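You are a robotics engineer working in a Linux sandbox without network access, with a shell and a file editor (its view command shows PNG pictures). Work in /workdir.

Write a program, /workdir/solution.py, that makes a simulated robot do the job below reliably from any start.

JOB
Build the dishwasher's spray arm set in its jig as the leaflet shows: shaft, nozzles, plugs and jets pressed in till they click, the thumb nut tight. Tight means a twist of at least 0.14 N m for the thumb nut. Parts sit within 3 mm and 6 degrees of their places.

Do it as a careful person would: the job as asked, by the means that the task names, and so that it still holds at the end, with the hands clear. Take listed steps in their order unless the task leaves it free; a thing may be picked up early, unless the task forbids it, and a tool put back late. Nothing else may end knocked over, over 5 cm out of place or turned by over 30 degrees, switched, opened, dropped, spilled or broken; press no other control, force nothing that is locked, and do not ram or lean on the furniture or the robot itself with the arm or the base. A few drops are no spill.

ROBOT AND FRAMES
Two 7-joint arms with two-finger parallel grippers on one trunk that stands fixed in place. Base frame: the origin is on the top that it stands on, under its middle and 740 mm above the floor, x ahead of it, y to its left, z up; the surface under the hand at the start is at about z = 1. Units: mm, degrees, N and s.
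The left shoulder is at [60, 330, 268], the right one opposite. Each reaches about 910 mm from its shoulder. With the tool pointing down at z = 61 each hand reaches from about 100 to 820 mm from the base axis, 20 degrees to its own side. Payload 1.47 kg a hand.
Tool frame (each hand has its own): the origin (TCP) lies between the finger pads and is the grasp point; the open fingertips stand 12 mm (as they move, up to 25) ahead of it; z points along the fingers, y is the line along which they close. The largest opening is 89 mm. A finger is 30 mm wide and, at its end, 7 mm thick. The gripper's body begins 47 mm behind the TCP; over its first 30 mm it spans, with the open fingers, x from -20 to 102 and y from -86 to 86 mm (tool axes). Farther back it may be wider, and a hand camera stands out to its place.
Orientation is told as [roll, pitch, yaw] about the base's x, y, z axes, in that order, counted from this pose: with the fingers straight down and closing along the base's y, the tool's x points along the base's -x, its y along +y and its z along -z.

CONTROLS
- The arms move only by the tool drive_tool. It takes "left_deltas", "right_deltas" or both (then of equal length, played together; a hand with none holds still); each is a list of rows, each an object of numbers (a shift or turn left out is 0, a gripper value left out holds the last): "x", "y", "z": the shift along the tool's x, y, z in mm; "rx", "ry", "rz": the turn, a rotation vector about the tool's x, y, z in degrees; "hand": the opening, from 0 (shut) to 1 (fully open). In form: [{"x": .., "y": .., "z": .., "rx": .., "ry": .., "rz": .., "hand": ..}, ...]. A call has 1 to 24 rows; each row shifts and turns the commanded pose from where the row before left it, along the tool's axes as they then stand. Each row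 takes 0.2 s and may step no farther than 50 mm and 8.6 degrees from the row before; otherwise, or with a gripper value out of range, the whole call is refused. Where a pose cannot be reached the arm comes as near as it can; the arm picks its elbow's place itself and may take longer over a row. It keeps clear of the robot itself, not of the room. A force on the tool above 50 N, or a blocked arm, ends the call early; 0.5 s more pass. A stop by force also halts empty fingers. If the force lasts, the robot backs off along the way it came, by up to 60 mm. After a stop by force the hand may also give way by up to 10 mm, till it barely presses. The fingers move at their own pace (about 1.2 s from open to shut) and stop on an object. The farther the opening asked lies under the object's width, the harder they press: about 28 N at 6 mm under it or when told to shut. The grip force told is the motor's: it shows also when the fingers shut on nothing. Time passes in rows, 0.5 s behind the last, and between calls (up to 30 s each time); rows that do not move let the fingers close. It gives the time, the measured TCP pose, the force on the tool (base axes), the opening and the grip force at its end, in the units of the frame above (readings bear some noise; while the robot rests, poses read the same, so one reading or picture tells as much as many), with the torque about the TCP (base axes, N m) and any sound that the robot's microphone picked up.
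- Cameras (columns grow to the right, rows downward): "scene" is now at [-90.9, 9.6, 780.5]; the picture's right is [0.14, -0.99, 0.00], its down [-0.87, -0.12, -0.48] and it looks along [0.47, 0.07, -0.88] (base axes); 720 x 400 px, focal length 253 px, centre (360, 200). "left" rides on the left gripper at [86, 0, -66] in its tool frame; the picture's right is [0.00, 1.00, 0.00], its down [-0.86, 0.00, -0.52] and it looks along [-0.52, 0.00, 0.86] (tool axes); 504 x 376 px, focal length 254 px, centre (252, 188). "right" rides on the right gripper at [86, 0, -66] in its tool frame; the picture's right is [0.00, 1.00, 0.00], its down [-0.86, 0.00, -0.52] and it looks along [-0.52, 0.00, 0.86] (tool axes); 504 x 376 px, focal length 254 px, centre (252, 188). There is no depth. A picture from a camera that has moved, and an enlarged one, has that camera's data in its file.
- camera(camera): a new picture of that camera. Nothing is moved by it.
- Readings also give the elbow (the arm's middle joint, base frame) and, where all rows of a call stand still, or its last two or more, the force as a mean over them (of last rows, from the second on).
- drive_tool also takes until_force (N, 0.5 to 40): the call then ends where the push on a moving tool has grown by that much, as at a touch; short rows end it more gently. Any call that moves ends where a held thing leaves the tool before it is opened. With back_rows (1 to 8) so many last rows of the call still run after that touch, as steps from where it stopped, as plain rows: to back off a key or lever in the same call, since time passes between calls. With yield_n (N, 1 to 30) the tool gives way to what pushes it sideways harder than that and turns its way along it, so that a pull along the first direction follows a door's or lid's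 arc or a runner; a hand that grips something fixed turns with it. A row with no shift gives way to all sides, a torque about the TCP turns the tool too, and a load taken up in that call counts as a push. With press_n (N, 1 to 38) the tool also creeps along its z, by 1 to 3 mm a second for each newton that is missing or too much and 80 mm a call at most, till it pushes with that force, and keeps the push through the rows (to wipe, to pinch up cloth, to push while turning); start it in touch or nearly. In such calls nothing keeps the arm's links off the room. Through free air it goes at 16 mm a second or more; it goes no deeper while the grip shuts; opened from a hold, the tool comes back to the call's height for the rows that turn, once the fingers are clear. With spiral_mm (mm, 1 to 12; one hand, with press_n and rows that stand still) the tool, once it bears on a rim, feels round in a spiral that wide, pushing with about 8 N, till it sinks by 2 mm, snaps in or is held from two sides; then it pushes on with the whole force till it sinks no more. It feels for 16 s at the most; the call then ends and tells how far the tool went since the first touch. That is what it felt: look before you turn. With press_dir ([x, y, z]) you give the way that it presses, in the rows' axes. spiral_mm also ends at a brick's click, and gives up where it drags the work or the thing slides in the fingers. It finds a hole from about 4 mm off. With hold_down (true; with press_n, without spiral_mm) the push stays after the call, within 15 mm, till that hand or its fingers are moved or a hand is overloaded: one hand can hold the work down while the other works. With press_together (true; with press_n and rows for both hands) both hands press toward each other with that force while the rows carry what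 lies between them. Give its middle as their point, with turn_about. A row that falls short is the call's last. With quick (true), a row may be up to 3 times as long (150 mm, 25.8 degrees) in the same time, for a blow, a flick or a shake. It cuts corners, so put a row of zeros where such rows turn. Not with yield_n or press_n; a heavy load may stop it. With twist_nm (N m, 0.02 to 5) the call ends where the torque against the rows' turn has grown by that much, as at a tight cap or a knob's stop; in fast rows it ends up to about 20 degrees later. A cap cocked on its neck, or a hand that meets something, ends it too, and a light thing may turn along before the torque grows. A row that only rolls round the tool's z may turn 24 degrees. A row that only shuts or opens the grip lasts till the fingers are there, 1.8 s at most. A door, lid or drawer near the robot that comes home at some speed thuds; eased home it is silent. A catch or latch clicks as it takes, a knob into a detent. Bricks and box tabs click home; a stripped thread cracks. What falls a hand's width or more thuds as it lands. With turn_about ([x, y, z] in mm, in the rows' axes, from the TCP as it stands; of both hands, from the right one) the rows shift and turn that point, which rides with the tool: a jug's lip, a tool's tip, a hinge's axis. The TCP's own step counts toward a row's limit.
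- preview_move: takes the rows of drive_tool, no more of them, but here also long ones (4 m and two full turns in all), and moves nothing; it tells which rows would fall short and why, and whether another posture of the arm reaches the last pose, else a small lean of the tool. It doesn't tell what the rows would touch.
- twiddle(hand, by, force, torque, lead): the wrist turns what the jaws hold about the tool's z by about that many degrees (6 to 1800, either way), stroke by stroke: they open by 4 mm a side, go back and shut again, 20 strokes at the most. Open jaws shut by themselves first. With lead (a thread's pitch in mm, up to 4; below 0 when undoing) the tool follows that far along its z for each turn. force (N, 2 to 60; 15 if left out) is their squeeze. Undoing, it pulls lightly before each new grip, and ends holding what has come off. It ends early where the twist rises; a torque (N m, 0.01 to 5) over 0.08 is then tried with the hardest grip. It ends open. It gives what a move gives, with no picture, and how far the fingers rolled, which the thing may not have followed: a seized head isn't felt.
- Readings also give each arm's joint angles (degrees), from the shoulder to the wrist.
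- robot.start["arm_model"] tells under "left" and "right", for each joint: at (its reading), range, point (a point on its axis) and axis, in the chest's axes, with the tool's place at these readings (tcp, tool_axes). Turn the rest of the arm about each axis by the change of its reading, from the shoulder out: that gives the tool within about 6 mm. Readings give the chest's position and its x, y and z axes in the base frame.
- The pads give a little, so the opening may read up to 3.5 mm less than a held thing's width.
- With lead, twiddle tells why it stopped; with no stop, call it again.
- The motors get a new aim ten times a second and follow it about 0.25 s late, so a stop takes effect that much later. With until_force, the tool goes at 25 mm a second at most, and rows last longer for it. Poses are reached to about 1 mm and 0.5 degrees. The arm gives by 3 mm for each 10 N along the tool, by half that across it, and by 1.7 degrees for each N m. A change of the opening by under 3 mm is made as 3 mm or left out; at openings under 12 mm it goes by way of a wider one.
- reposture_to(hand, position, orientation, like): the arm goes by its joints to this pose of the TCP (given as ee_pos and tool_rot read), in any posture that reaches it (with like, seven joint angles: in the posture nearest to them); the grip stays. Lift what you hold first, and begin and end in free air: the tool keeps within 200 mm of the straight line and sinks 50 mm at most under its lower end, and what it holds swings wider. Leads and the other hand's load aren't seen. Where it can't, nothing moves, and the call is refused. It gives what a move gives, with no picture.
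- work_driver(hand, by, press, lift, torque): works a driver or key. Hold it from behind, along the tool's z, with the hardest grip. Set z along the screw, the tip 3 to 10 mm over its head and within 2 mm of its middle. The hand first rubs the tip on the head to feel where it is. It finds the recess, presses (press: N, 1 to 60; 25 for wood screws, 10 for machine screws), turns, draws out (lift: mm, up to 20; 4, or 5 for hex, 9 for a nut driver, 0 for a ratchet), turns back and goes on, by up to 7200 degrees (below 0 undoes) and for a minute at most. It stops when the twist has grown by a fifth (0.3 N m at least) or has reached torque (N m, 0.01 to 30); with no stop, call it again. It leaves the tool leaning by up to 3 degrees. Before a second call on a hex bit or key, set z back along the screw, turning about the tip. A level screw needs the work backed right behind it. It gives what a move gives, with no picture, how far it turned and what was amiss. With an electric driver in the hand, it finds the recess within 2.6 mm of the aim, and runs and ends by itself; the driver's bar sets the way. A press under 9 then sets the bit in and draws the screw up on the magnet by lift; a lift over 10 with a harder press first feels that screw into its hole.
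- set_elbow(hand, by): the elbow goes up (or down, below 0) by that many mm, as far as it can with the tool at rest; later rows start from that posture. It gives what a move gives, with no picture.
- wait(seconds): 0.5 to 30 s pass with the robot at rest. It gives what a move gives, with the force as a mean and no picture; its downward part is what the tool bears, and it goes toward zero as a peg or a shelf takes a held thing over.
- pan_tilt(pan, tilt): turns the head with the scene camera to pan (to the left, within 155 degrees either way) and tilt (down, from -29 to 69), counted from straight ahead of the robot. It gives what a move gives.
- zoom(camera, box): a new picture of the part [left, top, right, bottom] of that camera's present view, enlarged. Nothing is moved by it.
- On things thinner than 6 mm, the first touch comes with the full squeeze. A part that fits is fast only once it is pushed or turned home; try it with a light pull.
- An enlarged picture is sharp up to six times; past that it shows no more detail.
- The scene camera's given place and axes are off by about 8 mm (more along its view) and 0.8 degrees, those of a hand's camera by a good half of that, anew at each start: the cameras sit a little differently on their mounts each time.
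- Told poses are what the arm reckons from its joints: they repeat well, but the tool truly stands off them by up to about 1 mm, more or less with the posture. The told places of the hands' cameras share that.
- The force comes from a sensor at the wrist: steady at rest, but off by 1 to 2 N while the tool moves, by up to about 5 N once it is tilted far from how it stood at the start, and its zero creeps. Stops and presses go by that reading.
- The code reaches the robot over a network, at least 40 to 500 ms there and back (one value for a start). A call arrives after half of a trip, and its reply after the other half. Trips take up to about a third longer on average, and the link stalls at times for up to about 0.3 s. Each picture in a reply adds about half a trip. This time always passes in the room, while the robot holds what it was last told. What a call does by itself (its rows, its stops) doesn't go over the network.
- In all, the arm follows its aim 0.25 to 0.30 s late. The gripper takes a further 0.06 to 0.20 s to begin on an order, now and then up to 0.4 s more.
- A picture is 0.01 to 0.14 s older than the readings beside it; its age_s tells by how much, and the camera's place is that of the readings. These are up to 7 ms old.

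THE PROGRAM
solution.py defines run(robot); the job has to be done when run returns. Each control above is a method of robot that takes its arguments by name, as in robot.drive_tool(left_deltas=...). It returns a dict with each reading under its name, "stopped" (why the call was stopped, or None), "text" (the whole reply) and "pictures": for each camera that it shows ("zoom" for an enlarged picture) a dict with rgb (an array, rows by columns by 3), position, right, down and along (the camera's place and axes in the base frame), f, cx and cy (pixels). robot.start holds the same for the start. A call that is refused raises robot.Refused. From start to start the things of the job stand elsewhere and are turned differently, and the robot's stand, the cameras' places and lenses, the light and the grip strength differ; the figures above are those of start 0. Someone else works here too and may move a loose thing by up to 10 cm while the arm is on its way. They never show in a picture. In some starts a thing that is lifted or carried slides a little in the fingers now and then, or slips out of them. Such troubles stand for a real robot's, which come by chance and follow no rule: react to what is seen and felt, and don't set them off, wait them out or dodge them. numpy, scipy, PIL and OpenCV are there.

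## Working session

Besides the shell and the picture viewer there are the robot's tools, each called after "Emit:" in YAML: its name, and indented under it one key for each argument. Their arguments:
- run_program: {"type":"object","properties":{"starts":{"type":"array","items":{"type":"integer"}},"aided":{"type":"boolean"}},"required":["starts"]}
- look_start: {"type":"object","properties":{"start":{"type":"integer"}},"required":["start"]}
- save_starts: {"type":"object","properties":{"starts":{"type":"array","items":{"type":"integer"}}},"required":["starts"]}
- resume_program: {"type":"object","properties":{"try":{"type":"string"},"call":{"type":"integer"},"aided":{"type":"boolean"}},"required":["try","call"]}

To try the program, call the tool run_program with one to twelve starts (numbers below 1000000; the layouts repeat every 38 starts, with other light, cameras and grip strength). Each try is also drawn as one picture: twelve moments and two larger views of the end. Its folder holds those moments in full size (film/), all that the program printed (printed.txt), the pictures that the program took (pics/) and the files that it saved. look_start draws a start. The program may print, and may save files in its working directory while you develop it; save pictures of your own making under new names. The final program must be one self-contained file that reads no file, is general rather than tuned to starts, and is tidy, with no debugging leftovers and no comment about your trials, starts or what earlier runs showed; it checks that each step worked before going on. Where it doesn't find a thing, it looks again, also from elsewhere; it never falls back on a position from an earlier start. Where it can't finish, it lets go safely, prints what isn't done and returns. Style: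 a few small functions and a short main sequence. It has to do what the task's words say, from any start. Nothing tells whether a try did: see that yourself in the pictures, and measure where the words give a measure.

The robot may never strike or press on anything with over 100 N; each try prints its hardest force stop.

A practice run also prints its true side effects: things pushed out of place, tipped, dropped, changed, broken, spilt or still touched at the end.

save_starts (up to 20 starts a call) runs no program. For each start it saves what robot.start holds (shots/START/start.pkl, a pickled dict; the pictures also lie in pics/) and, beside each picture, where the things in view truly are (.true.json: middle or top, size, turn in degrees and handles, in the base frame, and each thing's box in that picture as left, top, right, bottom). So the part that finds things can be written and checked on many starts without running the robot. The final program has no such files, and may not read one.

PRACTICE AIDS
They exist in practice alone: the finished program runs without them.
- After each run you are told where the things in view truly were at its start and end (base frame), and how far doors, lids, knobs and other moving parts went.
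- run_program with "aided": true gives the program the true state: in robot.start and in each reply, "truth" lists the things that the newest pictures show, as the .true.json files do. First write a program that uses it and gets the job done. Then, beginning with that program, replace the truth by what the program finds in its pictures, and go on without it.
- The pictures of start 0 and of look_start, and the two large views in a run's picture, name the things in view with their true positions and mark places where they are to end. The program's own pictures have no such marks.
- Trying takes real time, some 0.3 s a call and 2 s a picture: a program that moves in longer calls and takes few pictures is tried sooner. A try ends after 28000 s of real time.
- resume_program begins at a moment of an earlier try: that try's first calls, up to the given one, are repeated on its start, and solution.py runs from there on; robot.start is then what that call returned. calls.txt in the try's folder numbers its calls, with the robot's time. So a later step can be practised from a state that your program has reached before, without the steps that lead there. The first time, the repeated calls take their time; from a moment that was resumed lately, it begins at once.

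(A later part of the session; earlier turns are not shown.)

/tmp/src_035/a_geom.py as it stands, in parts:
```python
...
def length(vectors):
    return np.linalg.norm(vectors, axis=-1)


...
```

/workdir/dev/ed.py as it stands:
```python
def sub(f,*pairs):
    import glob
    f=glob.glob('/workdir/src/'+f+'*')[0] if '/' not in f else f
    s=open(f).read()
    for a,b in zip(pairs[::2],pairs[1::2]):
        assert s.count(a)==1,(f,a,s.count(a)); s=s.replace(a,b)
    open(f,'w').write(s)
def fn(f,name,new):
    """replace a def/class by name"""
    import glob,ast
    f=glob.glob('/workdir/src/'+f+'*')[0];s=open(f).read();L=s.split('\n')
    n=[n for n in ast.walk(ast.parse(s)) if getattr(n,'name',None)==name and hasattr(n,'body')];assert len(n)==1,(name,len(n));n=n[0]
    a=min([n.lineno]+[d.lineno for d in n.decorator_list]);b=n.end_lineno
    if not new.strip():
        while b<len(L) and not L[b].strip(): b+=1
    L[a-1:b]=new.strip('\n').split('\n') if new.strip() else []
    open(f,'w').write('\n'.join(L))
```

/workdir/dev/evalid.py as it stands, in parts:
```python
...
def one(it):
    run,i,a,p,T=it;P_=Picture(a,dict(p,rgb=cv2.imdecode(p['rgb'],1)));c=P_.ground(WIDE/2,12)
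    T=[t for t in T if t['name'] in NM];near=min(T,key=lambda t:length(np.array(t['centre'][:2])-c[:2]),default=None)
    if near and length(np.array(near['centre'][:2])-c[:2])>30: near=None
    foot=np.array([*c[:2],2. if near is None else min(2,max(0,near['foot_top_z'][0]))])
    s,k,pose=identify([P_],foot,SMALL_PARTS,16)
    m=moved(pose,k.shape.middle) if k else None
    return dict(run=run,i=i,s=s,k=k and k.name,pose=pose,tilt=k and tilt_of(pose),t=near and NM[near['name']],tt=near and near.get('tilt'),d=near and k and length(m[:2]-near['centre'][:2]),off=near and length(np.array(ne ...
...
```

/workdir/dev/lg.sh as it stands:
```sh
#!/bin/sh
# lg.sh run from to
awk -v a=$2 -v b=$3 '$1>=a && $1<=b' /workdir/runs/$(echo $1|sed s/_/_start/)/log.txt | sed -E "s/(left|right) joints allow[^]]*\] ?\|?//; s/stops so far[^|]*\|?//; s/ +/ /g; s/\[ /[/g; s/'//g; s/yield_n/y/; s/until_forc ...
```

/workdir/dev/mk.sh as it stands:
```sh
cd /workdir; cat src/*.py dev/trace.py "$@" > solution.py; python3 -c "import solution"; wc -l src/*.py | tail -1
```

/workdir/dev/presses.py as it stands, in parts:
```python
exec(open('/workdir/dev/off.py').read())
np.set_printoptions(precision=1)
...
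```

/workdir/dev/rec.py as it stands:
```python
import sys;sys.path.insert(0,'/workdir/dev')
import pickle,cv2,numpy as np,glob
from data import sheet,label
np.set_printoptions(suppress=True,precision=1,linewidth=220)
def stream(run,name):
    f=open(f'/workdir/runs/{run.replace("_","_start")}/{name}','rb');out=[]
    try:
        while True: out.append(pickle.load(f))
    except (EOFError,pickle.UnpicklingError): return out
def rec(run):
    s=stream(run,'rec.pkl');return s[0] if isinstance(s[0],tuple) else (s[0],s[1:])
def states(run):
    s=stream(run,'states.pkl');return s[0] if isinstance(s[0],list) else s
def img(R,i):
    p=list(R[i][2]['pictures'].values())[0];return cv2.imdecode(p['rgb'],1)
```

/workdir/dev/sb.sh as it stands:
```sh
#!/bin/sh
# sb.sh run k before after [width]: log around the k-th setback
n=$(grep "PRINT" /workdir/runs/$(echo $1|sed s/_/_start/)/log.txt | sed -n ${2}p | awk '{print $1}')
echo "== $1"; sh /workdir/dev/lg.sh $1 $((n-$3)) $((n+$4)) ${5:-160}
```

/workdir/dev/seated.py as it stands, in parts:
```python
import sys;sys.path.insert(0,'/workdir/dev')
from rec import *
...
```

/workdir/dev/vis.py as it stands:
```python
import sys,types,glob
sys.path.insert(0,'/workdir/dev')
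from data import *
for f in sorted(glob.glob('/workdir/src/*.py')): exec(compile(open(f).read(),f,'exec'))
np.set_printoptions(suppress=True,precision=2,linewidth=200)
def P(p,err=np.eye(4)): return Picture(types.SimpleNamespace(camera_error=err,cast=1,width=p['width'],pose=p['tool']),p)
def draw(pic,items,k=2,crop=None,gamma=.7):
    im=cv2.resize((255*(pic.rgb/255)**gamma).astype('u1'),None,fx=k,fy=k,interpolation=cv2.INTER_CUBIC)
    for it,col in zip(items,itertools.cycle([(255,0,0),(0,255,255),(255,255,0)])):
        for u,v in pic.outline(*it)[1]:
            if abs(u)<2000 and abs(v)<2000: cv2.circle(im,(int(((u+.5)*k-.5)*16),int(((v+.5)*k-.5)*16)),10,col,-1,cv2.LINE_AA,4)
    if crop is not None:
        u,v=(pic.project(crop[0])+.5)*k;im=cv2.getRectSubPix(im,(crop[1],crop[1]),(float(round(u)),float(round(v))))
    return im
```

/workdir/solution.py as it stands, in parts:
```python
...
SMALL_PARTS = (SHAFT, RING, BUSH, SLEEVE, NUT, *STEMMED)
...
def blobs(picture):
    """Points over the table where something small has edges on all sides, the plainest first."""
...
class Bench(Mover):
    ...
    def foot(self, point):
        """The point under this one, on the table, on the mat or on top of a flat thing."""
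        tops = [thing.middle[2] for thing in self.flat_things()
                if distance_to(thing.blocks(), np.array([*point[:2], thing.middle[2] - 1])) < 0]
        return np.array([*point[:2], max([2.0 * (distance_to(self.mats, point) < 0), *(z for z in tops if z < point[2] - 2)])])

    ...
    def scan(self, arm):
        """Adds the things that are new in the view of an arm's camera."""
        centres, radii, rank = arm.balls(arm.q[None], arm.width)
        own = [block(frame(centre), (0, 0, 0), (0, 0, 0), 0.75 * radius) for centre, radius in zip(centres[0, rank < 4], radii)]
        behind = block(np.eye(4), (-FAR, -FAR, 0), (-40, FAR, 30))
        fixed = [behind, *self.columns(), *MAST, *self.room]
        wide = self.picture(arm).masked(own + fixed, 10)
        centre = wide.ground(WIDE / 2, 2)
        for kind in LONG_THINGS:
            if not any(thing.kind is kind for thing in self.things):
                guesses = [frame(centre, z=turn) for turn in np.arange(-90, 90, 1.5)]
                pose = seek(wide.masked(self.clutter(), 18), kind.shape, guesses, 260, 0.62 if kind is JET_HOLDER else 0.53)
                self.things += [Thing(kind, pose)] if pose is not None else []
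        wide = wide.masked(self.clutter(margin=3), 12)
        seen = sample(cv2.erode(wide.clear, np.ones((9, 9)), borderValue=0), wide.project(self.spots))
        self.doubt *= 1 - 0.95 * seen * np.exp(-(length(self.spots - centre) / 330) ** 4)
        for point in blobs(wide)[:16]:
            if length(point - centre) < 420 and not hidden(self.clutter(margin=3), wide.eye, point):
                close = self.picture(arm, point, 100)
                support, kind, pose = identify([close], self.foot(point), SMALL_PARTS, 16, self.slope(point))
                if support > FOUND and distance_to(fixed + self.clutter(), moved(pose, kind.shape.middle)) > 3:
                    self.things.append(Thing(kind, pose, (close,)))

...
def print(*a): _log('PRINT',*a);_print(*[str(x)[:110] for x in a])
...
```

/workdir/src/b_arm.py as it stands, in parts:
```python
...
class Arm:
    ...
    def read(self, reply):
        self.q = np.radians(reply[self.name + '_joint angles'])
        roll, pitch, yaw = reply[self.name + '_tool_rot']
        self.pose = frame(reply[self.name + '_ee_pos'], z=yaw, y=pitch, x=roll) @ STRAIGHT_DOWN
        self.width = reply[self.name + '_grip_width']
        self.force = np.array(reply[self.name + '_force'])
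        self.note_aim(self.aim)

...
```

```bash
cd /workdir && grep -n -B8 -A6 -E "REFUSED" runs/035_start123/log.txt | cut -c1-260 | head -40; grep -h REFUSED runs/03[1-5]*/log.txt | cut -c14-130 | sed -E 's/[0-9.-]+/N/g' | sort | uniq -c | sort -rn | head; sh dev/lg.sh 035_144 672 790 170 | grep -E "scan|PRINT|refresh|STOCK|SEARCH" | head -40
```

```text
203- 466  920.0       drive l  [268.7 116.2 100.7] [  0.3   0.7 150.2] F [ 1.  -5.4  8.6] w 15.8 28 heard: snap
204- 467  921.7   SHOVE True [ 1 -3  3]107.3 [ 0 -5  6]107.0 [ 1 -5 10]106.2 [ 0 -4 12]104.7 [ 1 -5  9]100.7 [ 0 -4  0]100.7
205- 468  923.0       drive l  [268.5 117.6 100.6] [  0.1   0.7 150.1] F [-1.2 -0.4  0.4] w 24.5 0 
206- 469  924.4 MOUNT nozzle (0.0, -125.0, 12.0)
207- 470  926.8       drive l  [267.8 117.9 161.3] [  0.1   0.7 150.1] F [-0.9 -0.2  0.2] w 29.5 0 
208- 474  932.6   refresh left True nozzle[220 446  13]t0 [0.4 2.8 0. ]
209- 476  937.1       drive l {'until_force': 8} [219.3 446.4  38.8] [  0.   -0.1 -90.1] F [-0.9 -0.2  0.5] w 29.5 0 
210- 477  938.7       drive l  [219.2 446.5  38.8] [  0.   -0.1 -90.1] F [-0.9 -0.2  0.6] w 15.8 28 
211: 479  940.2    REFUSED reposture_to it found no way there; nothing moved
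212- 483  946.8   hold 0.66 [-0.1  0.   0. ] r[-0.  -0.1 -0. ] at [-0.2  0.  36.8]
213- 484  946.8   locate True 0.79 0.66 [-1.5  1.7 -0. ] r[0.  0.  0.3] at [269.6 -93.6  64. ]
214- 485  948.8   home [269.5 -93.4 100.8] now [269.1 -93.9 117.8]
215- 487  954.5       drive l {'until_force': 3} [274.7 -92.  108.3] [  0.    0.  -59.4] F [-0.9 -0.1  1.3] w 15.8 28 stopped in row 20 (left hand): FORCE
216- 490  959.1   HOLE True dabs 1 dz -0.5 sunk 1.1
217- 495  965.8       drive l  [268.6 -92.2 101.1] [  0.   -0.8 -59.3] F [ 0.8 -3.8  7.7] w 15.8 28 heard: snap
--
345- 743 1392.8       drive r  [270.3  32.2 200.5] [  0.1  -0.6 -90.2] F [-0.1  0.4  0.9] w 88.6 0 
346- 745 1394.8   locate True 0.52 0.51 [ 0.2 -0.3 -0. ] r[ 0.  0. -0.] at [270.1  30.8 112. ]
347- 745 1394.8   is_in True 0.85 [ 0.7  0.4 -0.2] r[-0.   0.4 -0. ]
348- 745 1394.8 MOUNT thumb nut (0.0, 0.0, 108.0)
349- 746 1398.0       drive r  [315.3  57.2 248.7] [  -0.2   -9.  -150. ] F [0.  0.2 0.9] w 43.6 0 
350- 750 1405.9   refresh right True thumb nut[  33 -182    9]t1 [ 2.6 -0.8  0. ]
351- 752 1410.1       drive r {'until_force': 8} [  32.8 -181.4   31. ] [  0.    0.4 165.1] F [0.  0.2 1.2] w 43.6 0 
352- 753 1411.5       drive r  [  32.8 -182.    31.3] [ -0.1   0.4 165.1] F [-0.1  0.7  1.4] w 29.5 28 
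353: 755 1413.1    REFUSED reposture_to it found no way there; nothing moved
354: 756 1413.1    REFUSED reposture_to it found no way there; nothing moved
355: 761 1424.0    REFUSED reposture_to it found no way there; nothing moved
356: 762 1424.0    REFUSED reposture_to it found no way there; nothing moved
357- 762 1424.0 PRINT Setback: a move was refused: it found no way there; nothing moved
358- 762 1424.0   PUTDOWN right thumb nut 0
359- 768 1443.0       drive r {'until_force': 3} [370.1 -24.4  33.5] [ -0.1   0.  105.2] F [0.  0.2 1.5] w 29.5 28 stopped in row 20 (right hand): FORCE
360- 769 1444.4       drive r  [370.1 -24.4  33.4] [ -0.1   0.  105.1] F [-0.2  0.2  1.1] w 38.2 0 
361- 774 1455.9       drive l  [212.4 330.1 459.3] [  0.  -29.9 179.9] F [-1.  -0.6  0.2] w 43.6 0 
362- 777 1459.9   refresh left True thumb nut[370 -23  11]t0 [-0.6  1.  -0.2]
     17   REFUSED reposture_to it found no way there; nothing moved
 674 1186.3 refresh right True thumb nut[104 -124 9]t0 [-1.4 0.1 0. ]
 678 1193.0 PRINT Setback: the thumb nut slipped out of the fingers
 682 1198.5 scan right [144. -134. 239.] pics 2 plug[111 -101 11]t60
 685 1203.9 scan right [484. 66. 238.] pics 2
 687 1209.3 scan right [464. -174. 238.] pics 1
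 692 1214.9 scan right [591. -488. 239.] pics 3
 696 1228.0 scan left [496. 225. 239.] pics 1
 698 1231.6 SEARCH [319. -68.6 14. ] thumb nut
 700 1234.4 SEARCH [318.9 31.4 14. ] thumb nut
 702 1237.6 SEARCH [319.2 -168.6 14. ] thumb nut
 704 1241.4 SEARCH [318.7 131.4 14. ] thumb nut
 706 1244.2 SEARCH [281.2 300.8 18. ] thumb nut
 708 1247.3 SEARCH [381.2 300.8 18. ] thumb nut
 711 1253.1 SEARCH [280.4 -413.9 18. ] thumb nut
 713 1255.8 SEARCH [380.4 -413.9 18. ] thumb nut
 715 1258.9 SEARCH [319. -68.6 72. ] thumb nut
 717 1261.7 SEARCH [318.9 31.4 72. ] thumb nut
 719 1264.3 SEARCH [319.2 -168.6 72. ] thumb nut
 722 1269.8 SEARCH [318.7 131.4 72. ] thumb nut
 724 1272.2 SEARCH [319. -68.6 112. ] thumb nut
 726 1275.2 SEARCH [318.9 31.4 112. ] thumb nut
 728 1277.7 SEARCH [319.2 -168.6 112. ] thumb nut
 730 1280.6 SEARCH [318.7 131.4 112. ] thumb nut
 733 1287.0 scan right [130. 46. 239.] pics 1
 733 1287.0 STOCK
 736 1293.5 scan right [489. 351. 239.] pics 1
 742 1304.0 scan left [170. -116. 239.] pics 3 thumb nut[113 -105 15]t91
 744 1312.7 scan left [189. 386. 239.] pics 1
 748 1322.0 scan right [491. -394. 238.] pics 2
 750 1326.9 scan right [410. -8. 238.] pics 1
 753 1333.8 scan right [91. -489. 239.] pics 1
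 757 1342.5 scan left [130. 145. 239.] pics 2
 761 1351.7 scan right [391. -249. 238.] pics 2
 767 1365.3 refresh left True thumb nut[114 -103 15]t90 [1.5 1.6 0. ]
 783 1400.9 refresh right True thumb nut[189 -94 17]t90 [-0.9 0.9 -0.2]
```

```bash
cd /workdir && cat > /tmp/e.py <<'E'
import sys;sys.path.insert(0,'/workdir/dev')
from ed import *
sub('f_','''        for point in blobs(wide)[:16]:
''','''        mounted = [thing.kind for thing in self.things if thing.mounted]
        wanted = [kind for kind in SMALL_PARTS if mounted.count(kind) < kind.count]
        for point in blobs(wide)[:16]:
''',"self.foot(point), SMALL_PARTS, 16","self.foot(point), wanted, 16")
E
python3 /tmp/e.py; sh dev/mk.sh; cp -r src /tmp/src_036; python3 -c "
import glob,collections
c=collections.defaultdict(list)
for d in sorted(glob.glob('runs/03[1235]_start*')): c[int(d.split('start')[1])%38].append(d[6:8])
print([(k,c[k]) for k in range(38)])
import solution"
```

```text
 1617 total
[(0, ['35']), (1, ['31']), (2, ['33']), (3, ['31', '35']), (4, ['35']), (5, ['31', '33']), (6, ['32']), (7, ['33']), (8, ['33']), (9, ['35']), (10, ['31']), (11, ['31', '32']), (12, ['31']), (13, ['32', '33']), (14, ['31', '32', '33']), (15, ['31', '33']), (16, ['31']), (17, ['31', '33', '35']), (18, ['32']), (19, ['31']), (20, ['31']), (21, ['35']), (22, ['35']), (23, ['32']), (24, ['33']), (25, ['32']), (26, ['32']), (27, ['33']), (28, ['32']), (29, ['35']), (30, ['35']), (31, ['35']), (32, ['33']), (33, ['32']), (34, ['35']), (35, ['35']), (36, ['32']), (37, ['32', '33'])]
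```

Emit:
run_program:
  starts: [117,153,158,162,164,168,170,171,172,175,177,178]
  aided: true

```text
start 117: the program ran to its end; ended at 1247 s after 618 calls; force stops 0; side effects: none; picture: runs/036_start117/film.png
truly, at the start (base frame, mm): seal ring middle [204.0, -248.0, 5.0], turned 75.0 degrees; bearing bush middle [278.0, -174.0, 7.0], turned -50.0 degrees; bearing bush middle [239.0, -78.0, 7.0], turned -122.0 degrees; spacer sleeve middle [272.0, -333.0, 14.0], turned -16.0 degrees; wash arm middle [132.0, 8.0, 10.0], turned 99.0 degrees; rinse arm middle [474.0, -69.0, 10.0], turned -89.0 degrees; arm shaft middle [432.0, -334.0, 64.0], turned 102.0 degrees; flush plug middle [349.0, 340.0, 13.0], turned 81.0 degrees; wash nozzle middle [433.0, 364.0, 11.0], turned 74.0 degrees; wash nozzle middle [260.0, 10.0, 13.0], turned 179.0 degrees; wash nozzle middle [522.0, -27.0, 13.0], turned 126.0 degrees; wash nozzle middle [478.0, 313.0, 13.0], turned 105.0 degrees; wash nozzle middle [344.0, 381.0, 11.0], turned 52.0 degrees; wash nozzle middle [248.0, 157.0, 10.0], turned -68.0 degrees; rinse jet middle [446.0, -399.0, 13.0], turned 171.0 degrees; rinse jet middle [381.0, -339.0, 13.0], turned -4.0 degrees
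truly, at the end (base frame, mm): bearing bush middle [369.0, -70.0, 117.0], turned -91.0 degrees; spacer sleeve middle [369.0, -69.0, 84.0], turned 0.0 degrees; wash arm middle [369.0, -69.0, 62.0], turned 90.0 degrees; rinse arm middle [369.0, -71.0, 104.0], turned -90.0 degrees; arm shaft middle [369.0, -70.0, 76.0], turned 180.0 degrees; wash nozzle middle [368.0, 16.0, 75.0], turned 44.0 degrees; wash nozzle middle [369.0, -114.0, 75.0], turned 164.0 degrees; wash nozzle middle [369.0, -24.0, 75.0], turned -175.0 degrees; wash nozzle middle [369.0, -154.0, 75.0], turned 88.0 degrees; wash nozzle middle [369.0, -194.0, 75.0], turned -8.0 degrees; rinse jet middle [369.0, 4.0, 115.0], turned -112.0 degrees; rinse jet middle [368.0, 94.0, 115.0], turned 43.0 degrees; thumb nut middle [369.0, -70.0, 132.0], turned 32.0 degrees
real 2487 cpu 195 MB 373

start 153: the program ran to its end; ended at 1523 s after 688 calls; force stops 0; side effects: none; picture: runs/036_start153/film.png
truly, at the start (base frame, mm): seal ring middle [412.0, -45.0, 6.0], turned -88.0 degrees; bearing bush middle [593.0, -80.0, 5.0], turned 72.0 degrees; bearing bush middle [494.0, -72.0, 7.0], turned -78.0 degrees; spacer sleeve middle [556.0, -227.0, 12.0], turned -26.0 degrees; wash arm middle [215.0, 260.0, 12.0], turned -71.0 degrees; rinse arm middle [455.0, 209.0, 10.0], turned -92.0 degrees; arm shaft middle [106.0, -102.0, 62.0], turned 121.0 degrees; flush plug middle [511.0, 486.0, 13.0], turned 68.0 degrees; flush plug middle [542.0, 591.0, 13.0], turned -157.0 degrees; wash nozzle middle [425.0, 476.0, 13.0], turned -172.0 degrees; wash nozzle middle [441.0, 676.0, 11.0], turned 137.0 degrees; wash nozzle middle [503.0, 427.0, 13.0], turned -2.0 degrees; rinse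 jet middle [494.0, -200.0, 11.0], turned 77.0 degrees; rinse jet middle [579.0, -166.0, 11.0], turned -23.0 degrees; thumb nut middle [283.0, 29.0, 11.0], turned -59.0 degrees; nozzle holder middle [379.0, 550.0, 10.0], turned -90.0 degrees
truly, at the end (base frame, mm): bearing bush middle [369.0, 230.0, 117.0], turned 13.0 degrees; spacer sleeve middle [369.0, 230.0, 84.0], turned 5.0 degrees; wash arm middle [368.0, 230.0, 62.0], turned -90.0 degrees; rinse arm middle [369.0, 229.0, 104.0], turned -90.0 degrees; arm shaft middle [369.0, 230.0, 76.0], turned -180.0 degrees; wash nozzle middle [368.0, 275.0, 75.0], turned -106.0 degrees; thumb nut middle [369.0, 230.0, 132.0], turned -15.0 degrees
Setback: the fingers missed the nozzle
real 2862 cpu 227 MB 380

start 158: the program ran to its end; ended at 1822 s after 813 calls; force stops 0; side effects: none; picture: runs/036_start158/film.png
truly, at the start (base frame, mm): seal ring middle [352.0, -264.0, 6.0], turned 131.0 degrees; bearing bush middle [448.0, -302.0, 7.0], turned -86.0 degrees; bearing bush middle [203.0, -75.0, 6.0], turned -127.0 degrees; spacer sleeve middle [173.0, 29.0, 12.0], turned -1.0 degrees; wash arm middle [261.0, 30.0, 12.0], turned -90.0 degrees; rinse arm middle [444.0, 31.0, 10.0], turned -91.0 degrees; arm shaft middle [629.0, -350.0, 62.0], turned 157.0 degrees; flush plug middle [449.0, 290.0, 13.0], turned -16.0 degrees; flush plug middle [334.0, 282.0, 13.0], turned 154.0 degrees; wash nozzle middle [517.0, 110.0, 13.0], turned -173.0 degrees; wash nozzle middle [185.0, 208.0, 11.0], turned -74.0 degrees; wash nozzle middle [165.0, -8.0, 11.0], turned 43.0 degrees; wash nozzle middle [467.0, 448.0, 13.0], turned -74.0 degrees; wash nozzle middle [505.0, 186.0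, 13.0], turned 40.0 degrees; wash nozzle middle [259.0, 433.0, 13.0], turned 35.0 degrees; rinse jet middle [254.0, -389.0, 13.0], turned 52.0 degrees
truly, at the end (base frame, mm): bearing bush middle [370.0, 30.0, 117.0], turned -54.0 degrees; spacer sleeve middle [369.0, 30.0, 84.0], turned 19.0 degrees; wash arm middle [369.0, 30.0, 62.0], turned -90.0 degrees; rinse arm middle [369.0, 30.0, 104.0], turned -90.0 degrees; arm shaft middle [369.0, 30.0, 76.0], turned 179.0 degrees; flush plug middle [368.0, 197.0, 75.0], turned -45.0 degrees; flush plug middle [369.0, -137.0, 75.0], turned 125.0 degrees; wash nozzle middle [368.0, 75.0, 75.0], turned 142.0 degrees; wash nozzle middle [368.0, 115.0, 75.0], turned -134.0 degrees; wash nozzle middle [368.0, 155.0, 75.0], turned -119.0 degrees; wash nozzle middle [369.0, -95.0, 75.0], turned -144.0 degrees; rinse jet middle [368.0, 105.0, 115.0], turned 157.0 degrees; rinse jet middle [369.0, -135.0, 115.0], turned 175.0 degrees; rinse jet middle [369.0, -45.0, 115.0], turned -142.0 degrees; rinse jet middle [368.0, 195.0, 115.0], turned -104.0 degrees; thumb nut middle [369.0, 30.0, 132.0], turned 144.0 degrees
Setback: the fingers missed the plug
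Setback: no arm reaches there
Setback: the fingers missed the jet
Setback: the fingers missed the jet
Setback: the jet slipped out of the fingers
Setback: no grasp fits the jet as it lay
Setback: the fingers missed the jet
Setback: the fingers missed the jet
Setback: the fingers missed the jet
Setback: the fingers missed the jet
Setback: the fingers missed the jet
Setback: the jet slipped out of the fingers
real 3236 cpu 264 MB 384

start 162: the program ran to its end; ended at 5100 s after 2284 calls; force stops 0; side effects: none; picture: runs/036_start162/film.png
truly, at the start (base frame, mm): bearing bush middle [331.0, -399.0, 7.0], turned 14.0 degrees; wash arm middle [267.0, -12.0, 12.0], turned -90.0 degrees; rinse arm middle [482.0, -67.0, 10.0], turned -100.0 degrees; arm shaft middle [511.0, -327.0, 64.0], turned -148.0 degrees; flush plug middle [484.0, 203.0, 13.0], turned -142.0 degrees; wash nozzle middle [342.0, 320.0, 13.0], turned -41.0 degrees; wash nozzle middle [555.0, 252.0, 11.0], turned 93.0 degrees; rinse jet middle [593.0, -514.0, 11.0], turned -115.0 degrees; thumb nut middle [633.0, -459.0, 9.0], turned 63.0 degrees; nozzle holder middle [379.0, 250.0, 10.0], turned -90.0 degrees; spray arm jig middle [370.0, -70.0, 55.0], turned -90.0 degrees; leaflet middle [650.0, -83.0, 133.0], turned -89.0 degrees; jet holder middle [380.0, -462.0, 10.0], turned -90.0 degrees
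truly, at the end (base frame, mm): wash arm middle [267.0, -12.0, 12.0], turned -90.0 degrees; rinse arm middle [482.0, -67.0, 10.0], turned -100.0 degrees; arm shaft middle [295.0, -142.0, 28.0], turned 0.0 degrees; wash nozzle middle [129.0, 205.0, 11.0], turned 87.0 degrees; wash nozzle middle [279.0, 393.0, 11.0], turned -173.0 degrees; wash nozzle middle [185.0, 215.0, 11.0], turned 160.0 degrees
Setback: the shaft slipped out of the fingers
Setback: the shaft is not in its seat
Setback: the shaft is not where it was seen
Setback: no grasp fits the shaft as it lay
Setback: the shaft is not where it was seen
Setback: no grasp fits the shaft as it lay
Setback: no grasp fits the shaft as it lay
Setback: no grasp fits the shaft as it lay
Setback: no grasp fits the shaft as it lay
Setback: the shaft is not where it was seen
Setback: the shaft is not where it was seen
Setback: the shaft is not where it was seen
Setback: the shaft is not where it was seen
Setback: the shaft is not where it was seen
Setback: no grasp fits the shaft as it lay
Setback: no grasp fits the shaft as it lay
Not done: the shaft and the parts after it are not mounted
real 8076 cpu 2189 MB 329

start 164: the program ran to its end; ended at 1373 s after 650 calls; force stops 0; side effects: none; picture: runs/036_start164/film.png
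truly, at the start (base frame, mm): seal ring middle [595.0, -354.0, 4.0], turned -68.0 degrees; bearing bush middle [436.0, -364.0, 7.0], turned -18.0 degrees; bearing bush middle [500.0, -399.0, 7.0], turned 58.0 degrees; wash arm middle [150.0, 20.0, 10.0], turned 103.0 degrees; rinse arm middle [496.0, -123.0, 10.0], turned 92.0 degrees; arm shaft middle [619.0, -430.0, 62.0], turned -17.0 degrees; flush plug middle [564.0, 260.0, 11.0], turned -113.0 degrees; flush plug middle [283.0, 48.0, 13.0], turned 155.0 degrees; wash nozzle middle [448.0, 40.0, 13.0], turned -99.0 degrees; wash nozzle middle [581.0, 158.0, 11.0], turned 178.0 degrees; wash nozzle middle [517.0, 239.0, 13.0], turned -81.0 degrees; wash nozzle middle [622.0, 206.0, 11.0], turned 135.0 degrees; rinse jet middle [556.0, -437.0, 11.0], turned -172.0 degrees; rinse jet middle [358.0, -353.0, 13.0], turned -115.0 degrees; thumb nut middle [290.0, -305.0, 11.0], turned -71.0 degrees; spray arm jig middle [370.0, -70.0, 55.0], turned -90.0 degrees
truly, at the end (base frame, mm): bearing bush middle [370.0, -70.0, 117.0], turned 148.0 degrees; spacer sleeve middle [369.0, -70.0, 84.0], turned -113.0 degrees; wash arm middle [368.0, -71.0, 62.0], turned 90.0 degrees; rinse arm middle [368.0, -71.0, 104.0], turned 90.0 degrees; arm shaft middle [369.0, -70.0, 76.0], turned -1.0 degrees; wash nozzle middle [368.0, -116.0, 75.0], turned -144.0 degrees; wash nozzle middle [368.0, -25.0, 75.0], turned 59.0 degrees; wash nozzle middle [368.0, -155.0, 75.0], turned -124.0 degrees; wash nozzle middle [368.0, 14.0, 75.0], turned 80.0 degrees; thumb nut middle [369.0, -70.0, 132.0], turned -42.0 degrees
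real 2753 cpu 211 MB 292

start 168: the program ran to its end; ended at 1239 s after 638 calls; force stops 0; side effects: none; picture: runs/036_start168/film.png
truly, at the start (base frame, mm): seal ring middle [496.0, -332.0, 6.0], turned -34.0 degrees; bearing bush middle [589.0, -418.0, 5.0], turned 26.0 degrees; bearing bush middle [541.0, -431.0, 7.0], turned -4.0 degrees; spacer sleeve middle [254.0, -291.0, 14.0], turned -123.0 degrees; rinse arm middle [502.0, -66.0, 10.0], turned -90.0 degrees; arm shaft middle [189.0, -475.0, 62.0], turned 111.0 degrees; flush plug middle [582.0, 224.0, 11.0], turned -94.0 degrees; wash nozzle middle [269.0, 119.0, 13.0], turned 48.0 degrees; wash nozzle middle [521.0, 195.0, 13.0], turned 176.0 degrees; wash nozzle middle [539.0, 271.0, 13.0], turned -73.0 degrees; wash nozzle middle [437.0, -13.0, 13.0], turned 118.0 degrees; wash nozzle middle [441.0, 173.0, 13.0], turned -166.0 degrees; rinse jet middle [612.0, -480.0, 11.0], turned 27.0 degrees; rinse jet middle [301.0, -358.0, 13.0], turned -41.0 degrees; rinse jet middle [368.0, -330.0, 13.0], turned 175.0 degrees; rinse jet middle [434.0, -362.0, 13.0], turned -111.0 degrees
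truly, at the end (base frame, mm): bearing bush middle [370.0, -70.0, 117.0], turned 130.0 degrees; spacer sleeve middle [369.0, -69.0, 84.0], turned -137.0 degrees; wash arm middle [369.0, -70.0, 62.0], turned 90.0 degrees; rinse arm middle [369.0, -70.0, 104.0], turned -90.0 degrees; arm shaft middle [369.0, -70.0, 76.0], turned 90.0 degrees; wash nozzle middle [369.0, -155.0, 75.0], turned 63.0 degrees; wash nozzle middle [368.0, 15.0, 75.0], turned 175.0 degrees; wash nozzle middle [368.0, -25.0, 75.0], turned 179.0 degrees; wash nozzle middle [369.0, -115.0, 75.0], turned -180.0 degrees; wash nozzle middle [368.0, 55.0, 75.0], turned 25.0 degrees; rinse jet middle [368.0, 5.0, 115.0], turned -95.0 degrees; thumb nut middle [369.0, -70.0, 132.0], turned 53.0 degrees
Setback: the nozzle did not find its way in
real 2498 cpu 172 MB 291

start 170: the program ran to its end; ended at 1418 s after 738 calls; force stops 0; side effects: none; picture: runs/036_start170/film.png
truly, at the start (base frame, mm): seal ring middle [635.0, -173.0, 4.0], turned -78.0 degrees; bearing bush middle [148.0, -236.0, 5.0], turned 130.0 degrees; bearing bush middle [443.0, -127.0, 7.0], turned -89.0 degrees; spacer sleeve middle [238.0, -163.0, 14.0], turned 136.0 degrees; wash arm middle [265.0, 160.0, 12.0], turned 95.0 degrees; rinse arm middle [468.0, 214.0, 10.0], turned 90.0 degrees; arm shaft middle [591.0, -91.0, 62.0], turned 29.0 degrees; wash nozzle middle [613.0, 432.0, 11.0], turned -165.0 degrees; wash nozzle middle [515.0, 610.0, 11.0], turned -177.0 degrees; wash nozzle middle [518.0, 533.0, 13.0], turned 145.0 degrees; wash nozzle middle [135.0, 197.0, 11.0], turned 67.0 degrees; wash nozzle middle [337.0, 601.0, 13.0], turned -142.0 degrees; wash nozzle middle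 [398.0, 594.0, 13.0], turned 147.0 degrees; rinse jet middle [446.0, -64.0, 13.0], turned 178.0 degrees; rinse jet middle [324.0, -102.0, 13.0], turned -35.0 degrees; thumb nut middle [527.0, -87.0, 11.0], turned -72.0 degrees
truly, at the end (base frame, mm): bearing bush middle [369.0, 180.0, 117.0], turned -156.0 degrees; spacer sleeve middle [369.0, 180.0, 84.0], turned -148.0 degrees; wash arm middle [369.0, 179.0, 62.0], turned 90.0 degrees; rinse arm middle [369.0, 180.0, 104.0], turned 90.0 degrees; arm shaft middle [369.0, 180.0, 76.0], turned 91.0 degrees; flush plug middle [370.0, 12.0, 75.0], turned 80.0 degrees; flush plug middle [368.0, 346.0, 75.0], turned -10.0 degrees; wash nozzle middle [369.0, 94.0, 75.0], turned 44.0 degrees; wash nozzle middle [368.0, 224.0, 75.0], turned 142.0 degrees; wash nozzle middle [369.0, 54.0, 75.0], turned 143.0 degrees; wash nozzle middle [368.0, 264.0, 75.0], turned 117.0 degrees; rinse jet middle [369.0, 15.0, 115.0], turned 164.0 degrees; rinse jet middle [368.0, 255.0, 115.0], turned 157.0 degrees; thumb nut middle [369.0, 180.0, 132.0], turned -70.0 degrees
Setback: the plug is not where it was seen
Setback: the fingers missed the plug
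Setback: the fingers missed the plug
Setback: the fingers missed the plug
real 2722 cpu 255 MB 296

start 171: the program ran to its end; ended at 1406 s after 861 calls; force stops 0; side effects: none; picture: runs/036_start171/film.png
truly, at the start (base frame, mm): seal ring middle [633.0, -33.0, 4.0], turned 175.0 degrees; bearing bush middle [561.0, 81.0, 5.0], turned -83.0 degrees; bearing bush middle [167.0, 316.0, 5.0], turned -13.0 degrees; spacer sleeve middle [153.0, 230.0, 12.0], turned 42.0 degrees; wash arm middle [267.0, 330.0, 12.0], turned -89.0 degrees; rinse arm middle [451.0, 212.0, 10.0], turned -91.0 degrees; arm shaft middle [115.0, 72.0, 62.0], turned 46.0 degrees; flush plug middle [518.0, 605.0, 13.0], turned 104.0 degrees; flush plug middle [267.0, 569.0, 13.0], turned 46.0 degrees; wash nozzle middle [172.0, 568.0, 11.0], turned 58.0 degrees; wash nozzle middle [339.0, 812.0, 11.0], turned -123.0 degrees; wash nozzle middle [488.0, 499.0, 13.0], turned 95.0 degrees; wash nozzle middle [107.0, 609.0, 11.0], turned -64.0 degrees; wash nozzle middle [203.0, 684.0, 11.0], turned -84.0 degrees; wash nozzle middle [444.0, 540.0, 13.0], turned -147.0 degrees; rinse jet middle [397.0, 49.0, 13.0], turned -141.0 degrees
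truly, at the end (base frame, mm): wash arm middle [369.0, 329.0, 62.0], turned -90.0 degrees; rinse arm middle [369.0, 330.0, 104.0], turned -90.0 degrees; arm shaft middle [369.0, 330.0, 76.0], turned 90.0 degrees; flush plug middle [368.0, 496.0, 75.0], turned 135.0 degrees; flush plug middle [369.0, 162.0, 75.0], turned -59.0 degrees; rinse jet middle [369.0, 165.0, 115.0], turned -110.0 degrees; rinse jet middle [369.0, 255.0, 115.0], turned 35.0 degrees; rinse jet middle [368.0, 495.0, 115.0], turned 166.0 degrees; thumb nut middle [265.0, 34.0, 11.0], turned 84.0 degrees
Setback: the bush is not where it was seen
Setback: no bush was found
Not done: the bush and the parts after it are not mounted
real 2676 cpu 321 MB 405

start 172: the program ran to its end; ended at 1231 s after 624 calls; force stops 0; side effects: none; picture: runs/036_start172/film.png
truly, at the start (base frame, mm): seal ring middle [246.0, -171.0, 6.0], turned -12.0 degrees; bearing bush middle [497.0, -516.0, 7.0], turned 153.0 degrees; bearing bush middle [452.0, -393.0, 7.0], turned -108.0 degrees; spacer sleeve middle [674.0, -417.0, 12.0], turned 169.0 degrees; wash arm middle [153.0, -53.0, 10.0], turned 86.0 degrees; rinse arm middle [454.0, -55.0, 10.0], turned -90.0 degrees; arm shaft middle [243.0, -383.0, 64.0], turned 69.0 degrees; flush plug middle [271.0, 127.0, 13.0], turned 30.0 degrees; wash nozzle middle [503.0, 12.0, 13.0], turned -41.0 degrees; wash nozzle middle [503.0, 65.0, 13.0], turned 68.0 degrees; wash nozzle middle [518.0, 199.0, 13.0], turned 93.0 degrees; wash nozzle middle [529.0, 334.0, 13.0], turned -105.0 degrees; wash nozzle middle [491.0, 339.0, 13.0], turned -165.0 degrees; wash nozzle middle [328.0, 336.0, 13.0], turned 141.0 degrees; rinse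 jet middle [520.0, -353.0, 13.0], turned 115.0 degrees; rinse jet middle [494.0, -286.0, 13.0], turned 75.0 degrees
truly, at the end (base frame, mm): bearing bush middle [369.0, -70.0, 117.0], turned -177.0 degrees; spacer sleeve middle [370.0, -70.0, 84.0], turned -145.0 degrees; wash arm middle [368.0, -70.0, 62.0], turned 90.0 degrees; rinse arm middle [369.0, -71.0, 104.0], turned -90.0 degrees; arm shaft middle [369.0, -70.0, 76.0], turned 91.0 degrees; flush plug middle [369.0, 97.0, 75.0], turned -64.0 degrees; flush plug middle [368.0, -237.0, 75.0], turned -16.0 degrees; wash nozzle middle [369.0, -25.0, 75.0], turned -41.0 degrees; wash nozzle middle [368.0, -115.0, 75.0], turned 68.0 degrees; wash nozzle middle [368.0, -155.0, 75.0], turned 92.0 degrees; wash nozzle middle [369.0, 55.0, 75.0], turned -134.0 degrees; wash nozzle middle [368.0, -195.0, 75.0], turned 133.0 degrees; wash nozzle middle [369.0, 15.0, 75.0], turned 155.0 degrees; rinse jet middle [369.0, -146.0, 115.0], turned -96.0 degrees; rinse jet middle [368.0, 94.0, 115.0], turned -141.0 degrees; rinse jet middle [369.0, -236.0, 115.0], turned 106.0 degrees
Setback: the wash arm sits askew in the fingers
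real 2457 cpu 197 MB 407

start 175: the program ran to its end; ended at 1280 s after 651 calls; force stops 0; side effects: none; picture: runs/036_start175/film.png
truly, at the start (base frame, mm): seal ring middle [332.0, -358.0, 6.0], turned 110.0 degrees; bearing bush middle [528.0, -484.0, 7.0], turned 148.0 degrees; spacer sleeve middle [561.0, -359.0, 12.0], turned -82.0 degrees; wash arm middle [227.0, -58.0, 12.0], turned -91.0 degrees; rinse arm middle [516.0, 127.0, 10.0], turned 88.0 degrees; arm shaft middle [623.0, -365.0, 62.0], turned 153.0 degrees; flush plug middle [611.0, 194.0, 11.0], turned -114.0 degrees; flush plug middle [290.0, 333.0, 13.0], turned 74.0 degrees; wash nozzle middle [400.0, 361.0, 11.0], turned 69.0 degrees; wash nozzle middle [299.0, 163.0, 13.0], turned -119.0 degrees; wash nozzle middle [467.0, -1.0, 13.0], turned -23.0 degrees; wash nozzle middle [449.0, 117.0, 13.0], turned 25.0 degrees; rinse jet middle [288.0, -254.0, 13.0], turned 177.0 degrees; rinse jet middle [511.0, -298.0, 13.0], turned -165.0 degrees; rinse jet middle [582.0, -422.0, 11.0], turned 96.0 degrees; thumb nut middle [427.0, -323.0, 11.0], turned -4.0 degrees
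truly, at the end (base frame, mm): bearing bush middle [369.0, -70.0, 117.0], turned -107.0 degrees; spacer sleeve middle [369.0, -70.0, 84.0], turned -75.0 degrees; wash arm middle [369.0, -71.0, 62.0], turned -90.0 degrees; rinse arm middle [368.0, -69.0, 104.0], turned 90.0 degrees; arm shaft middle [369.0, -70.0, 76.0], turned 178.0 degrees; flush plug middle [369.0, -238.0, 75.0], turned 128.0 degrees; wash nozzle middle [368.0, 54.0, 75.0], turned 24.0 degrees; wash nozzle middle [369.0, -196.0, 75.0], turned 61.0 degrees; wash nozzle middle [369.0, -156.0, 75.0], turned 165.0 degrees; wash nozzle middle [368.0, -26.0, 75.0], turned 7.0 degrees; wash nozzle middle [368.0, 14.0, 75.0], turned 43.0 degrees; wash nozzle middle [369.0, -116.0, 75.0], turned 54.0 degrees; rinse jet middle [369.0, -234.0, 115.0], turned -136.0 degrees; thumb nut middle [369.0, -70.0, 132.0], turned -5.0 degrees
Setback: no arm reaches there
real 2579 cpu 212 MB 349

start 177: the program ran to its end; ended at 1417 s after 642 calls; force stops 0; side effects: none; picture: runs/036_start177/film.png
truly, at the start (base frame, mm): seal ring middle [357.0, -97.0, 6.0], turned -150.0 degrees; bearing bush middle [157.0, 37.0, 5.0], turned 153.0 degrees; bearing bush middle [627.0, -107.0, 5.0], turned -77.0 degrees; spacer sleeve middle [119.0, -31.0, 12.0], turned -50.0 degrees; wash arm middle [275.0, 231.0, 12.0], turned -87.0 degrees; rinse arm middle [456.0, 143.0, 10.0], turned -88.0 degrees; arm shaft middle [285.0, -28.0, 64.0], turned -123.0 degrees; flush plug middle [349.0, 645.0, 13.0], turned -102.0 degrees; flush plug middle [512.0, 476.0, 13.0], turned -6.0 degrees; wash nozzle middle [530.0, 526.0, 13.0], turned -132.0 degrees; rinse jet middle [550.0, -230.0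, 11.0], turned 129.0 degrees; rinse jet middle [296.0, -103.0, 13.0], turned -55.0 degrees; rinse jet middle [520.0, -36.0, 13.0], turned 137.0 degrees; rinse jet middle [343.0, -45.0, 13.0], turned 120.0 degrees; thumb nut middle [145.0, -145.0, 9.0], turned 158.0 degrees; nozzle holder middle [379.0, 550.0, 10.0], turned -90.0 degrees
truly, at the end (base frame, mm): bearing bush middle [369.0, 229.0, 117.0], turned -61.0 degrees; spacer sleeve middle [369.0, 230.0, 84.0], turned 24.0 degrees; wash arm middle [369.0, 229.0, 62.0], turned -90.0 degrees; rinse arm middle [368.0, 230.0, 104.0], turned -90.0 degrees; arm shaft middle [369.0, 230.0, 76.0], turned -91.0 degrees; flush plug middle [368.0, 396.0, 75.0], turned -87.0 degrees; flush plug middle [369.0, 62.0, 75.0], turned -81.0 degrees; wash nozzle middle [368.0, 314.0, 75.0], turned -51.0 degrees; wash nozzle middle [368.0, 274.0, 75.0], turned -51.0 degrees; wash nozzle middle [368.0, 354.0, 75.0], turned -143.0 degrees; wash nozzle middle [369.0, 104.0, 75.0], turned 168.0 degrees; wash nozzle middle [369.0, 144.0, 75.0], turned 49.0 degrees; wash nozzle middle [369.0, 184.0, 75.0], turned -124.0 degrees; rinse jet middle [368.0, 305.0, 115.0], turned 5.0 degrees; rinse jet middle [369.0, 155.0, 115.0], turned 153.0 degrees; rinse jet middle [369.0, 65.0, 115.0], turned 106.0 degrees
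real 2676 cpu 214 MB 393

start 178: the program ran to its end; ended at 1513 s after 772 calls; force stops 0; side effects: none; picture: runs/036_start178/film.png
truly, at the start (base frame, mm): seal ring middle [241.0, -363.0, 6.0], turned 104.0 degrees; bearing bush middle [266.0, -253.0, 7.0], turned -35.0 degrees; bearing bush middle [595.0, -323.0, 5.0], turned -156.0 degrees; spacer sleeve middle [514.0, -290.0, 14.0], turned -137.0 degrees; wash arm middle [175.0, 30.0, 11.0], turned -81.0 degrees; rinse arm middle [503.0, 33.0, 10.0], turned -91.0 degrees; arm shaft middle [406.0, -233.0, 64.0], turned 176.0 degrees; flush plug middle [601.0, 279.0, 11.0], turned 70.0 degrees; flush plug middle [449.0, 259.0, 13.0], turned 161.0 degrees; wash nozzle middle [334.0, 443.0, 13.0], turned 68.0 degrees; wash nozzle middle [289.0, 90.0, 13.0], turned 88.0 degrees; wash nozzle middle [401.0, 441.0, 13.0], turned -70.0 degrees; wash nozzle middle [446.0, 13.0, 13.0], turned 160.0 degrees; wash nozzle middle [246.0, 255.0, 13.0], turned -25.0 degrees; wash nozzle middle [324.0, 286.0, 13.0], turned -147.0 degrees; rinse jet middle [313.0, -255.0, 13.0], turned 26.0 degrees
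truly, at the end (base frame, mm): bearing bush middle [370.0, 30.0, 117.0], turned -111.0 degrees; spacer sleeve middle [369.0, 31.0, 84.0], turned -129.0 degrees; wash arm middle [369.0, 31.0, 62.0], turned -90.0 degrees; rinse arm middle [369.0, 30.0, 104.0], turned -90.0 degrees; arm shaft middle [369.0, 30.0, 76.0], turned -179.0 degrees; flush plug middle [368.0, 198.0, 75.0], turned -49.0 degrees; flush plug middle [369.0, -136.0, 75.0], turned 162.0 degrees; wash nozzle middle [369.0, -54.0, 75.0], turned 88.0 degrees; wash nozzle middle [369.0, -94.0, 75.0], turned -144.0 degrees; wash nozzle middle [369.0, -14.0, 75.0], turned -177.0 degrees; rinse jet middle [369.0, -135.0, 115.0], turned 41.0 degrees; rinse jet middle [368.0, 105.0, 115.0], turned -2.0 degrees; rinse jet middle [369.0, -45.0, 115.0], turned -174.0 degrees; rinse jet middle [368.0, 195.0, 115.0], turned -145.0 degrees; thumb nut middle [369.0, 30.0, 132.0], turned 74.0 degrees
Setback: the sleeve slipped out of the fingers
Setback: the sleeve is not in its seat
Setback: no grasp fits the sleeve as it lay
Setback: the jet is not where it was seen
Setback: no arm reaches there
real 3076 cpu 323 MB 294
```

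```bash
cd /workdir; grep -E "bush|PRINT|STOCK" runs/036_start171/log.txt | grep -v SEARCH | cut -c1-220; cat > /tmp/a.py <<'E'
exec(open('/workdir/dev/off.py').read())
def track(run,name):
    st,R=rec(run);seen=[]
    for i,(n,k,r) in enumerate(R):
        if isinstance(r,str): continue
        for t in r.get('truth') or []:
            if name in t['name'] and all(length(np.subtract(t['centre'],s))>3 for s in seen): seen.append(t['centre']);print(i,t['centre'],t.get('yaw'),t.get('tilt'),t.get('foot_top_z'))
import sys
track(sys.argv[1],sys.argv[2])
E
cp /tmp/a.py dev/track.py; python3 dev/track.py 036_171 bush; python3 dev/track.py 036_162 shaft;  sh dev/sb.sh 036_162 1 10 12 190
```

```text
   5   10.8 STOCK
  34   51.2 scan left [243.  96. 239.] pics 12 jet holder[378 -63  18]t0 thumb nut[264  33  11]t0 sleeve[151 230  12]t0 bush[165 316   5]t1 jet[165 187  10]t0 jet[396  48  12]t0 jet[229 -30  12]t1 shaft[113  71  15]t0
  56   99.6 scan left [570.  57. 239.] pics 14 seal ring[633 -35   4]t0 bush[560  80   5]t0 jet[635  20  10]t0
 128  262.8 MOUNT bush (0.0, 0.0, 28.0)
 134  276.3   refresh right False bush[165 316   5]t1 [0. 0. 0.]
 137  280.2   refresh right False bush[165 316   5]t1 [0. 0. 0.]
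 137  280.2 PRINT Setback: the bush is not where it was seen
 142  295.6   refresh right True bush[560  81   5]t0 [-0.8  1.3  0. ]
 146  302.3   PUTDOWN right bush 12
 156  325.1   refresh left True bush[332  17   7]t0 [ 0.9 -0.5  0.2]
 591  981.9 MOUNT bush (0.0, 0.0, 98.0)
 649 1070.1 STOCK
 777 1258.0 STOCK
 859 1401.4 PRINT Setback: no bush was found
 859 1401.4 PRINT Not done: the bush and the parts after it are not mounted
0 [561.0, 81.0, 5.0] -83.0 0 [0.0, 10.0]
0 [167.0, 316.0, 5.0] -13.0 0 [0.0, 10.0]
131 [153.0, 315.0, 5.0] -13.0 0 [0.0, 10.0]
132 [96.0, 315.0, 5.0] -6.0 0 [0.0, 10.0]
144 [558.0, 82.0, 5.0] -81.0 0 [0.0, 10.0]
145 [560.0, 71.0, 60.0] -82.0 1 [55.0, 65.0]
146 [331.0, 17.0, 57.0] -52.0 1 [52.0, 63.0]
147 [331.0, 18.0, 17.0] -52.0 1 [12.0, 22.0]
148 [331.0, 17.0, 7.0] -52.0 1 [2.0, 12.0]
159 [331.0, 17.0, 68.0] -51.0 0 [63.0, 73.0]
160 [332.0, 17.0, 218.0] -51.0 0 [213.0, 223.0]
161 [369.0, 331.0, 177.0] -6.0 1 [172.0, 182.0]
165 [370.0, 330.0, 152.0] -6.0 1 [147.0, 157.0]
166 [370.0, 330.0, 145.0] -6.0 1 [140.0, 150.0]
167 [370.0, 330.0, 119.0] -6.0 0 [114.0, 124.0]
168 [369.0, 330.0, 72.0] -6.0 0 [67.0, 77.0]
169 [369.0, 330.0, 47.0] 0.0 0 [42.0, 52.0]
0 [511.0, -327.0, 64.0] -148.0 0 [2.0, 125.0]
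70 [511.0, -328.0, 124.0] -148.0 0 [63.0, 186.0]
71 [302.0, -143.0, 29.0] 45.0 91 [13.0, 44.0]
1141 [298.0, -142.0, 28.0] -1.0 91 [13.0, 44.0]
== 036_162
 63 167.7 scan right [630. -381. 239.] pics 4
 63 167.7 MOUNT shaft (0.0, 0.0, 14.0)
 64 178.2 drive r [630.3 -381.2 238.8] [-0.1 31. -179.9] F [-1.2 0. -0.4] w 25.9 0 
 67 181.1 refresh right True shaft[513 -328 17]t1 [2.8 2.5 0. ]
 69 186.2 drive r {uf: 8} [511.6 -327.5 106.6] [-0.2 1.1 167. ] F [0.2 -0.2 -0.2] w 25.9 0 
 70 187.8 drive r [511.4 -327.6 106.7] [-0.2 1.1 167. ] F [-0.1 -0.4 -0.1] w 12.2 28 
 72 191.9 repos r [367.5 -66. 166.1] [-0.1 0.4 -135.2] F [0.2 -0.3 -0.2] w 0.0 22 stopped: the held thing left the tool
 72 191.9 PRINT Setback: the shaft slipped out of the fingers
 75 197.7 locate True 0.52 0.67 [1. -4.5 -0. ] r[0. 0. 0.2] at [369.4 -70.5 14. ]
 77 201.1 locate True 0.65 0.65 [0.6 0.6 -0. ] r[0. 0. 0.] at [370. -69.9 14. ]
 79 204.4 locate True 0.68 0.68 [-0. 1.3 -0. ] r[0. 0. -0.] at [370. -68.6 14. ]
 79 204.4 is_in False 0.21 [-0.5 0.6 8.4] r[-0.2 -0.5 0.1]
 79 204.4 PRINT Setback: the shaft is not in its seat
 81 206.9 SEARCH [370.1 -118.6 14. ] shaft
 83 210.7 SEARCH [369.9 -18.6 14. ] shaft
```

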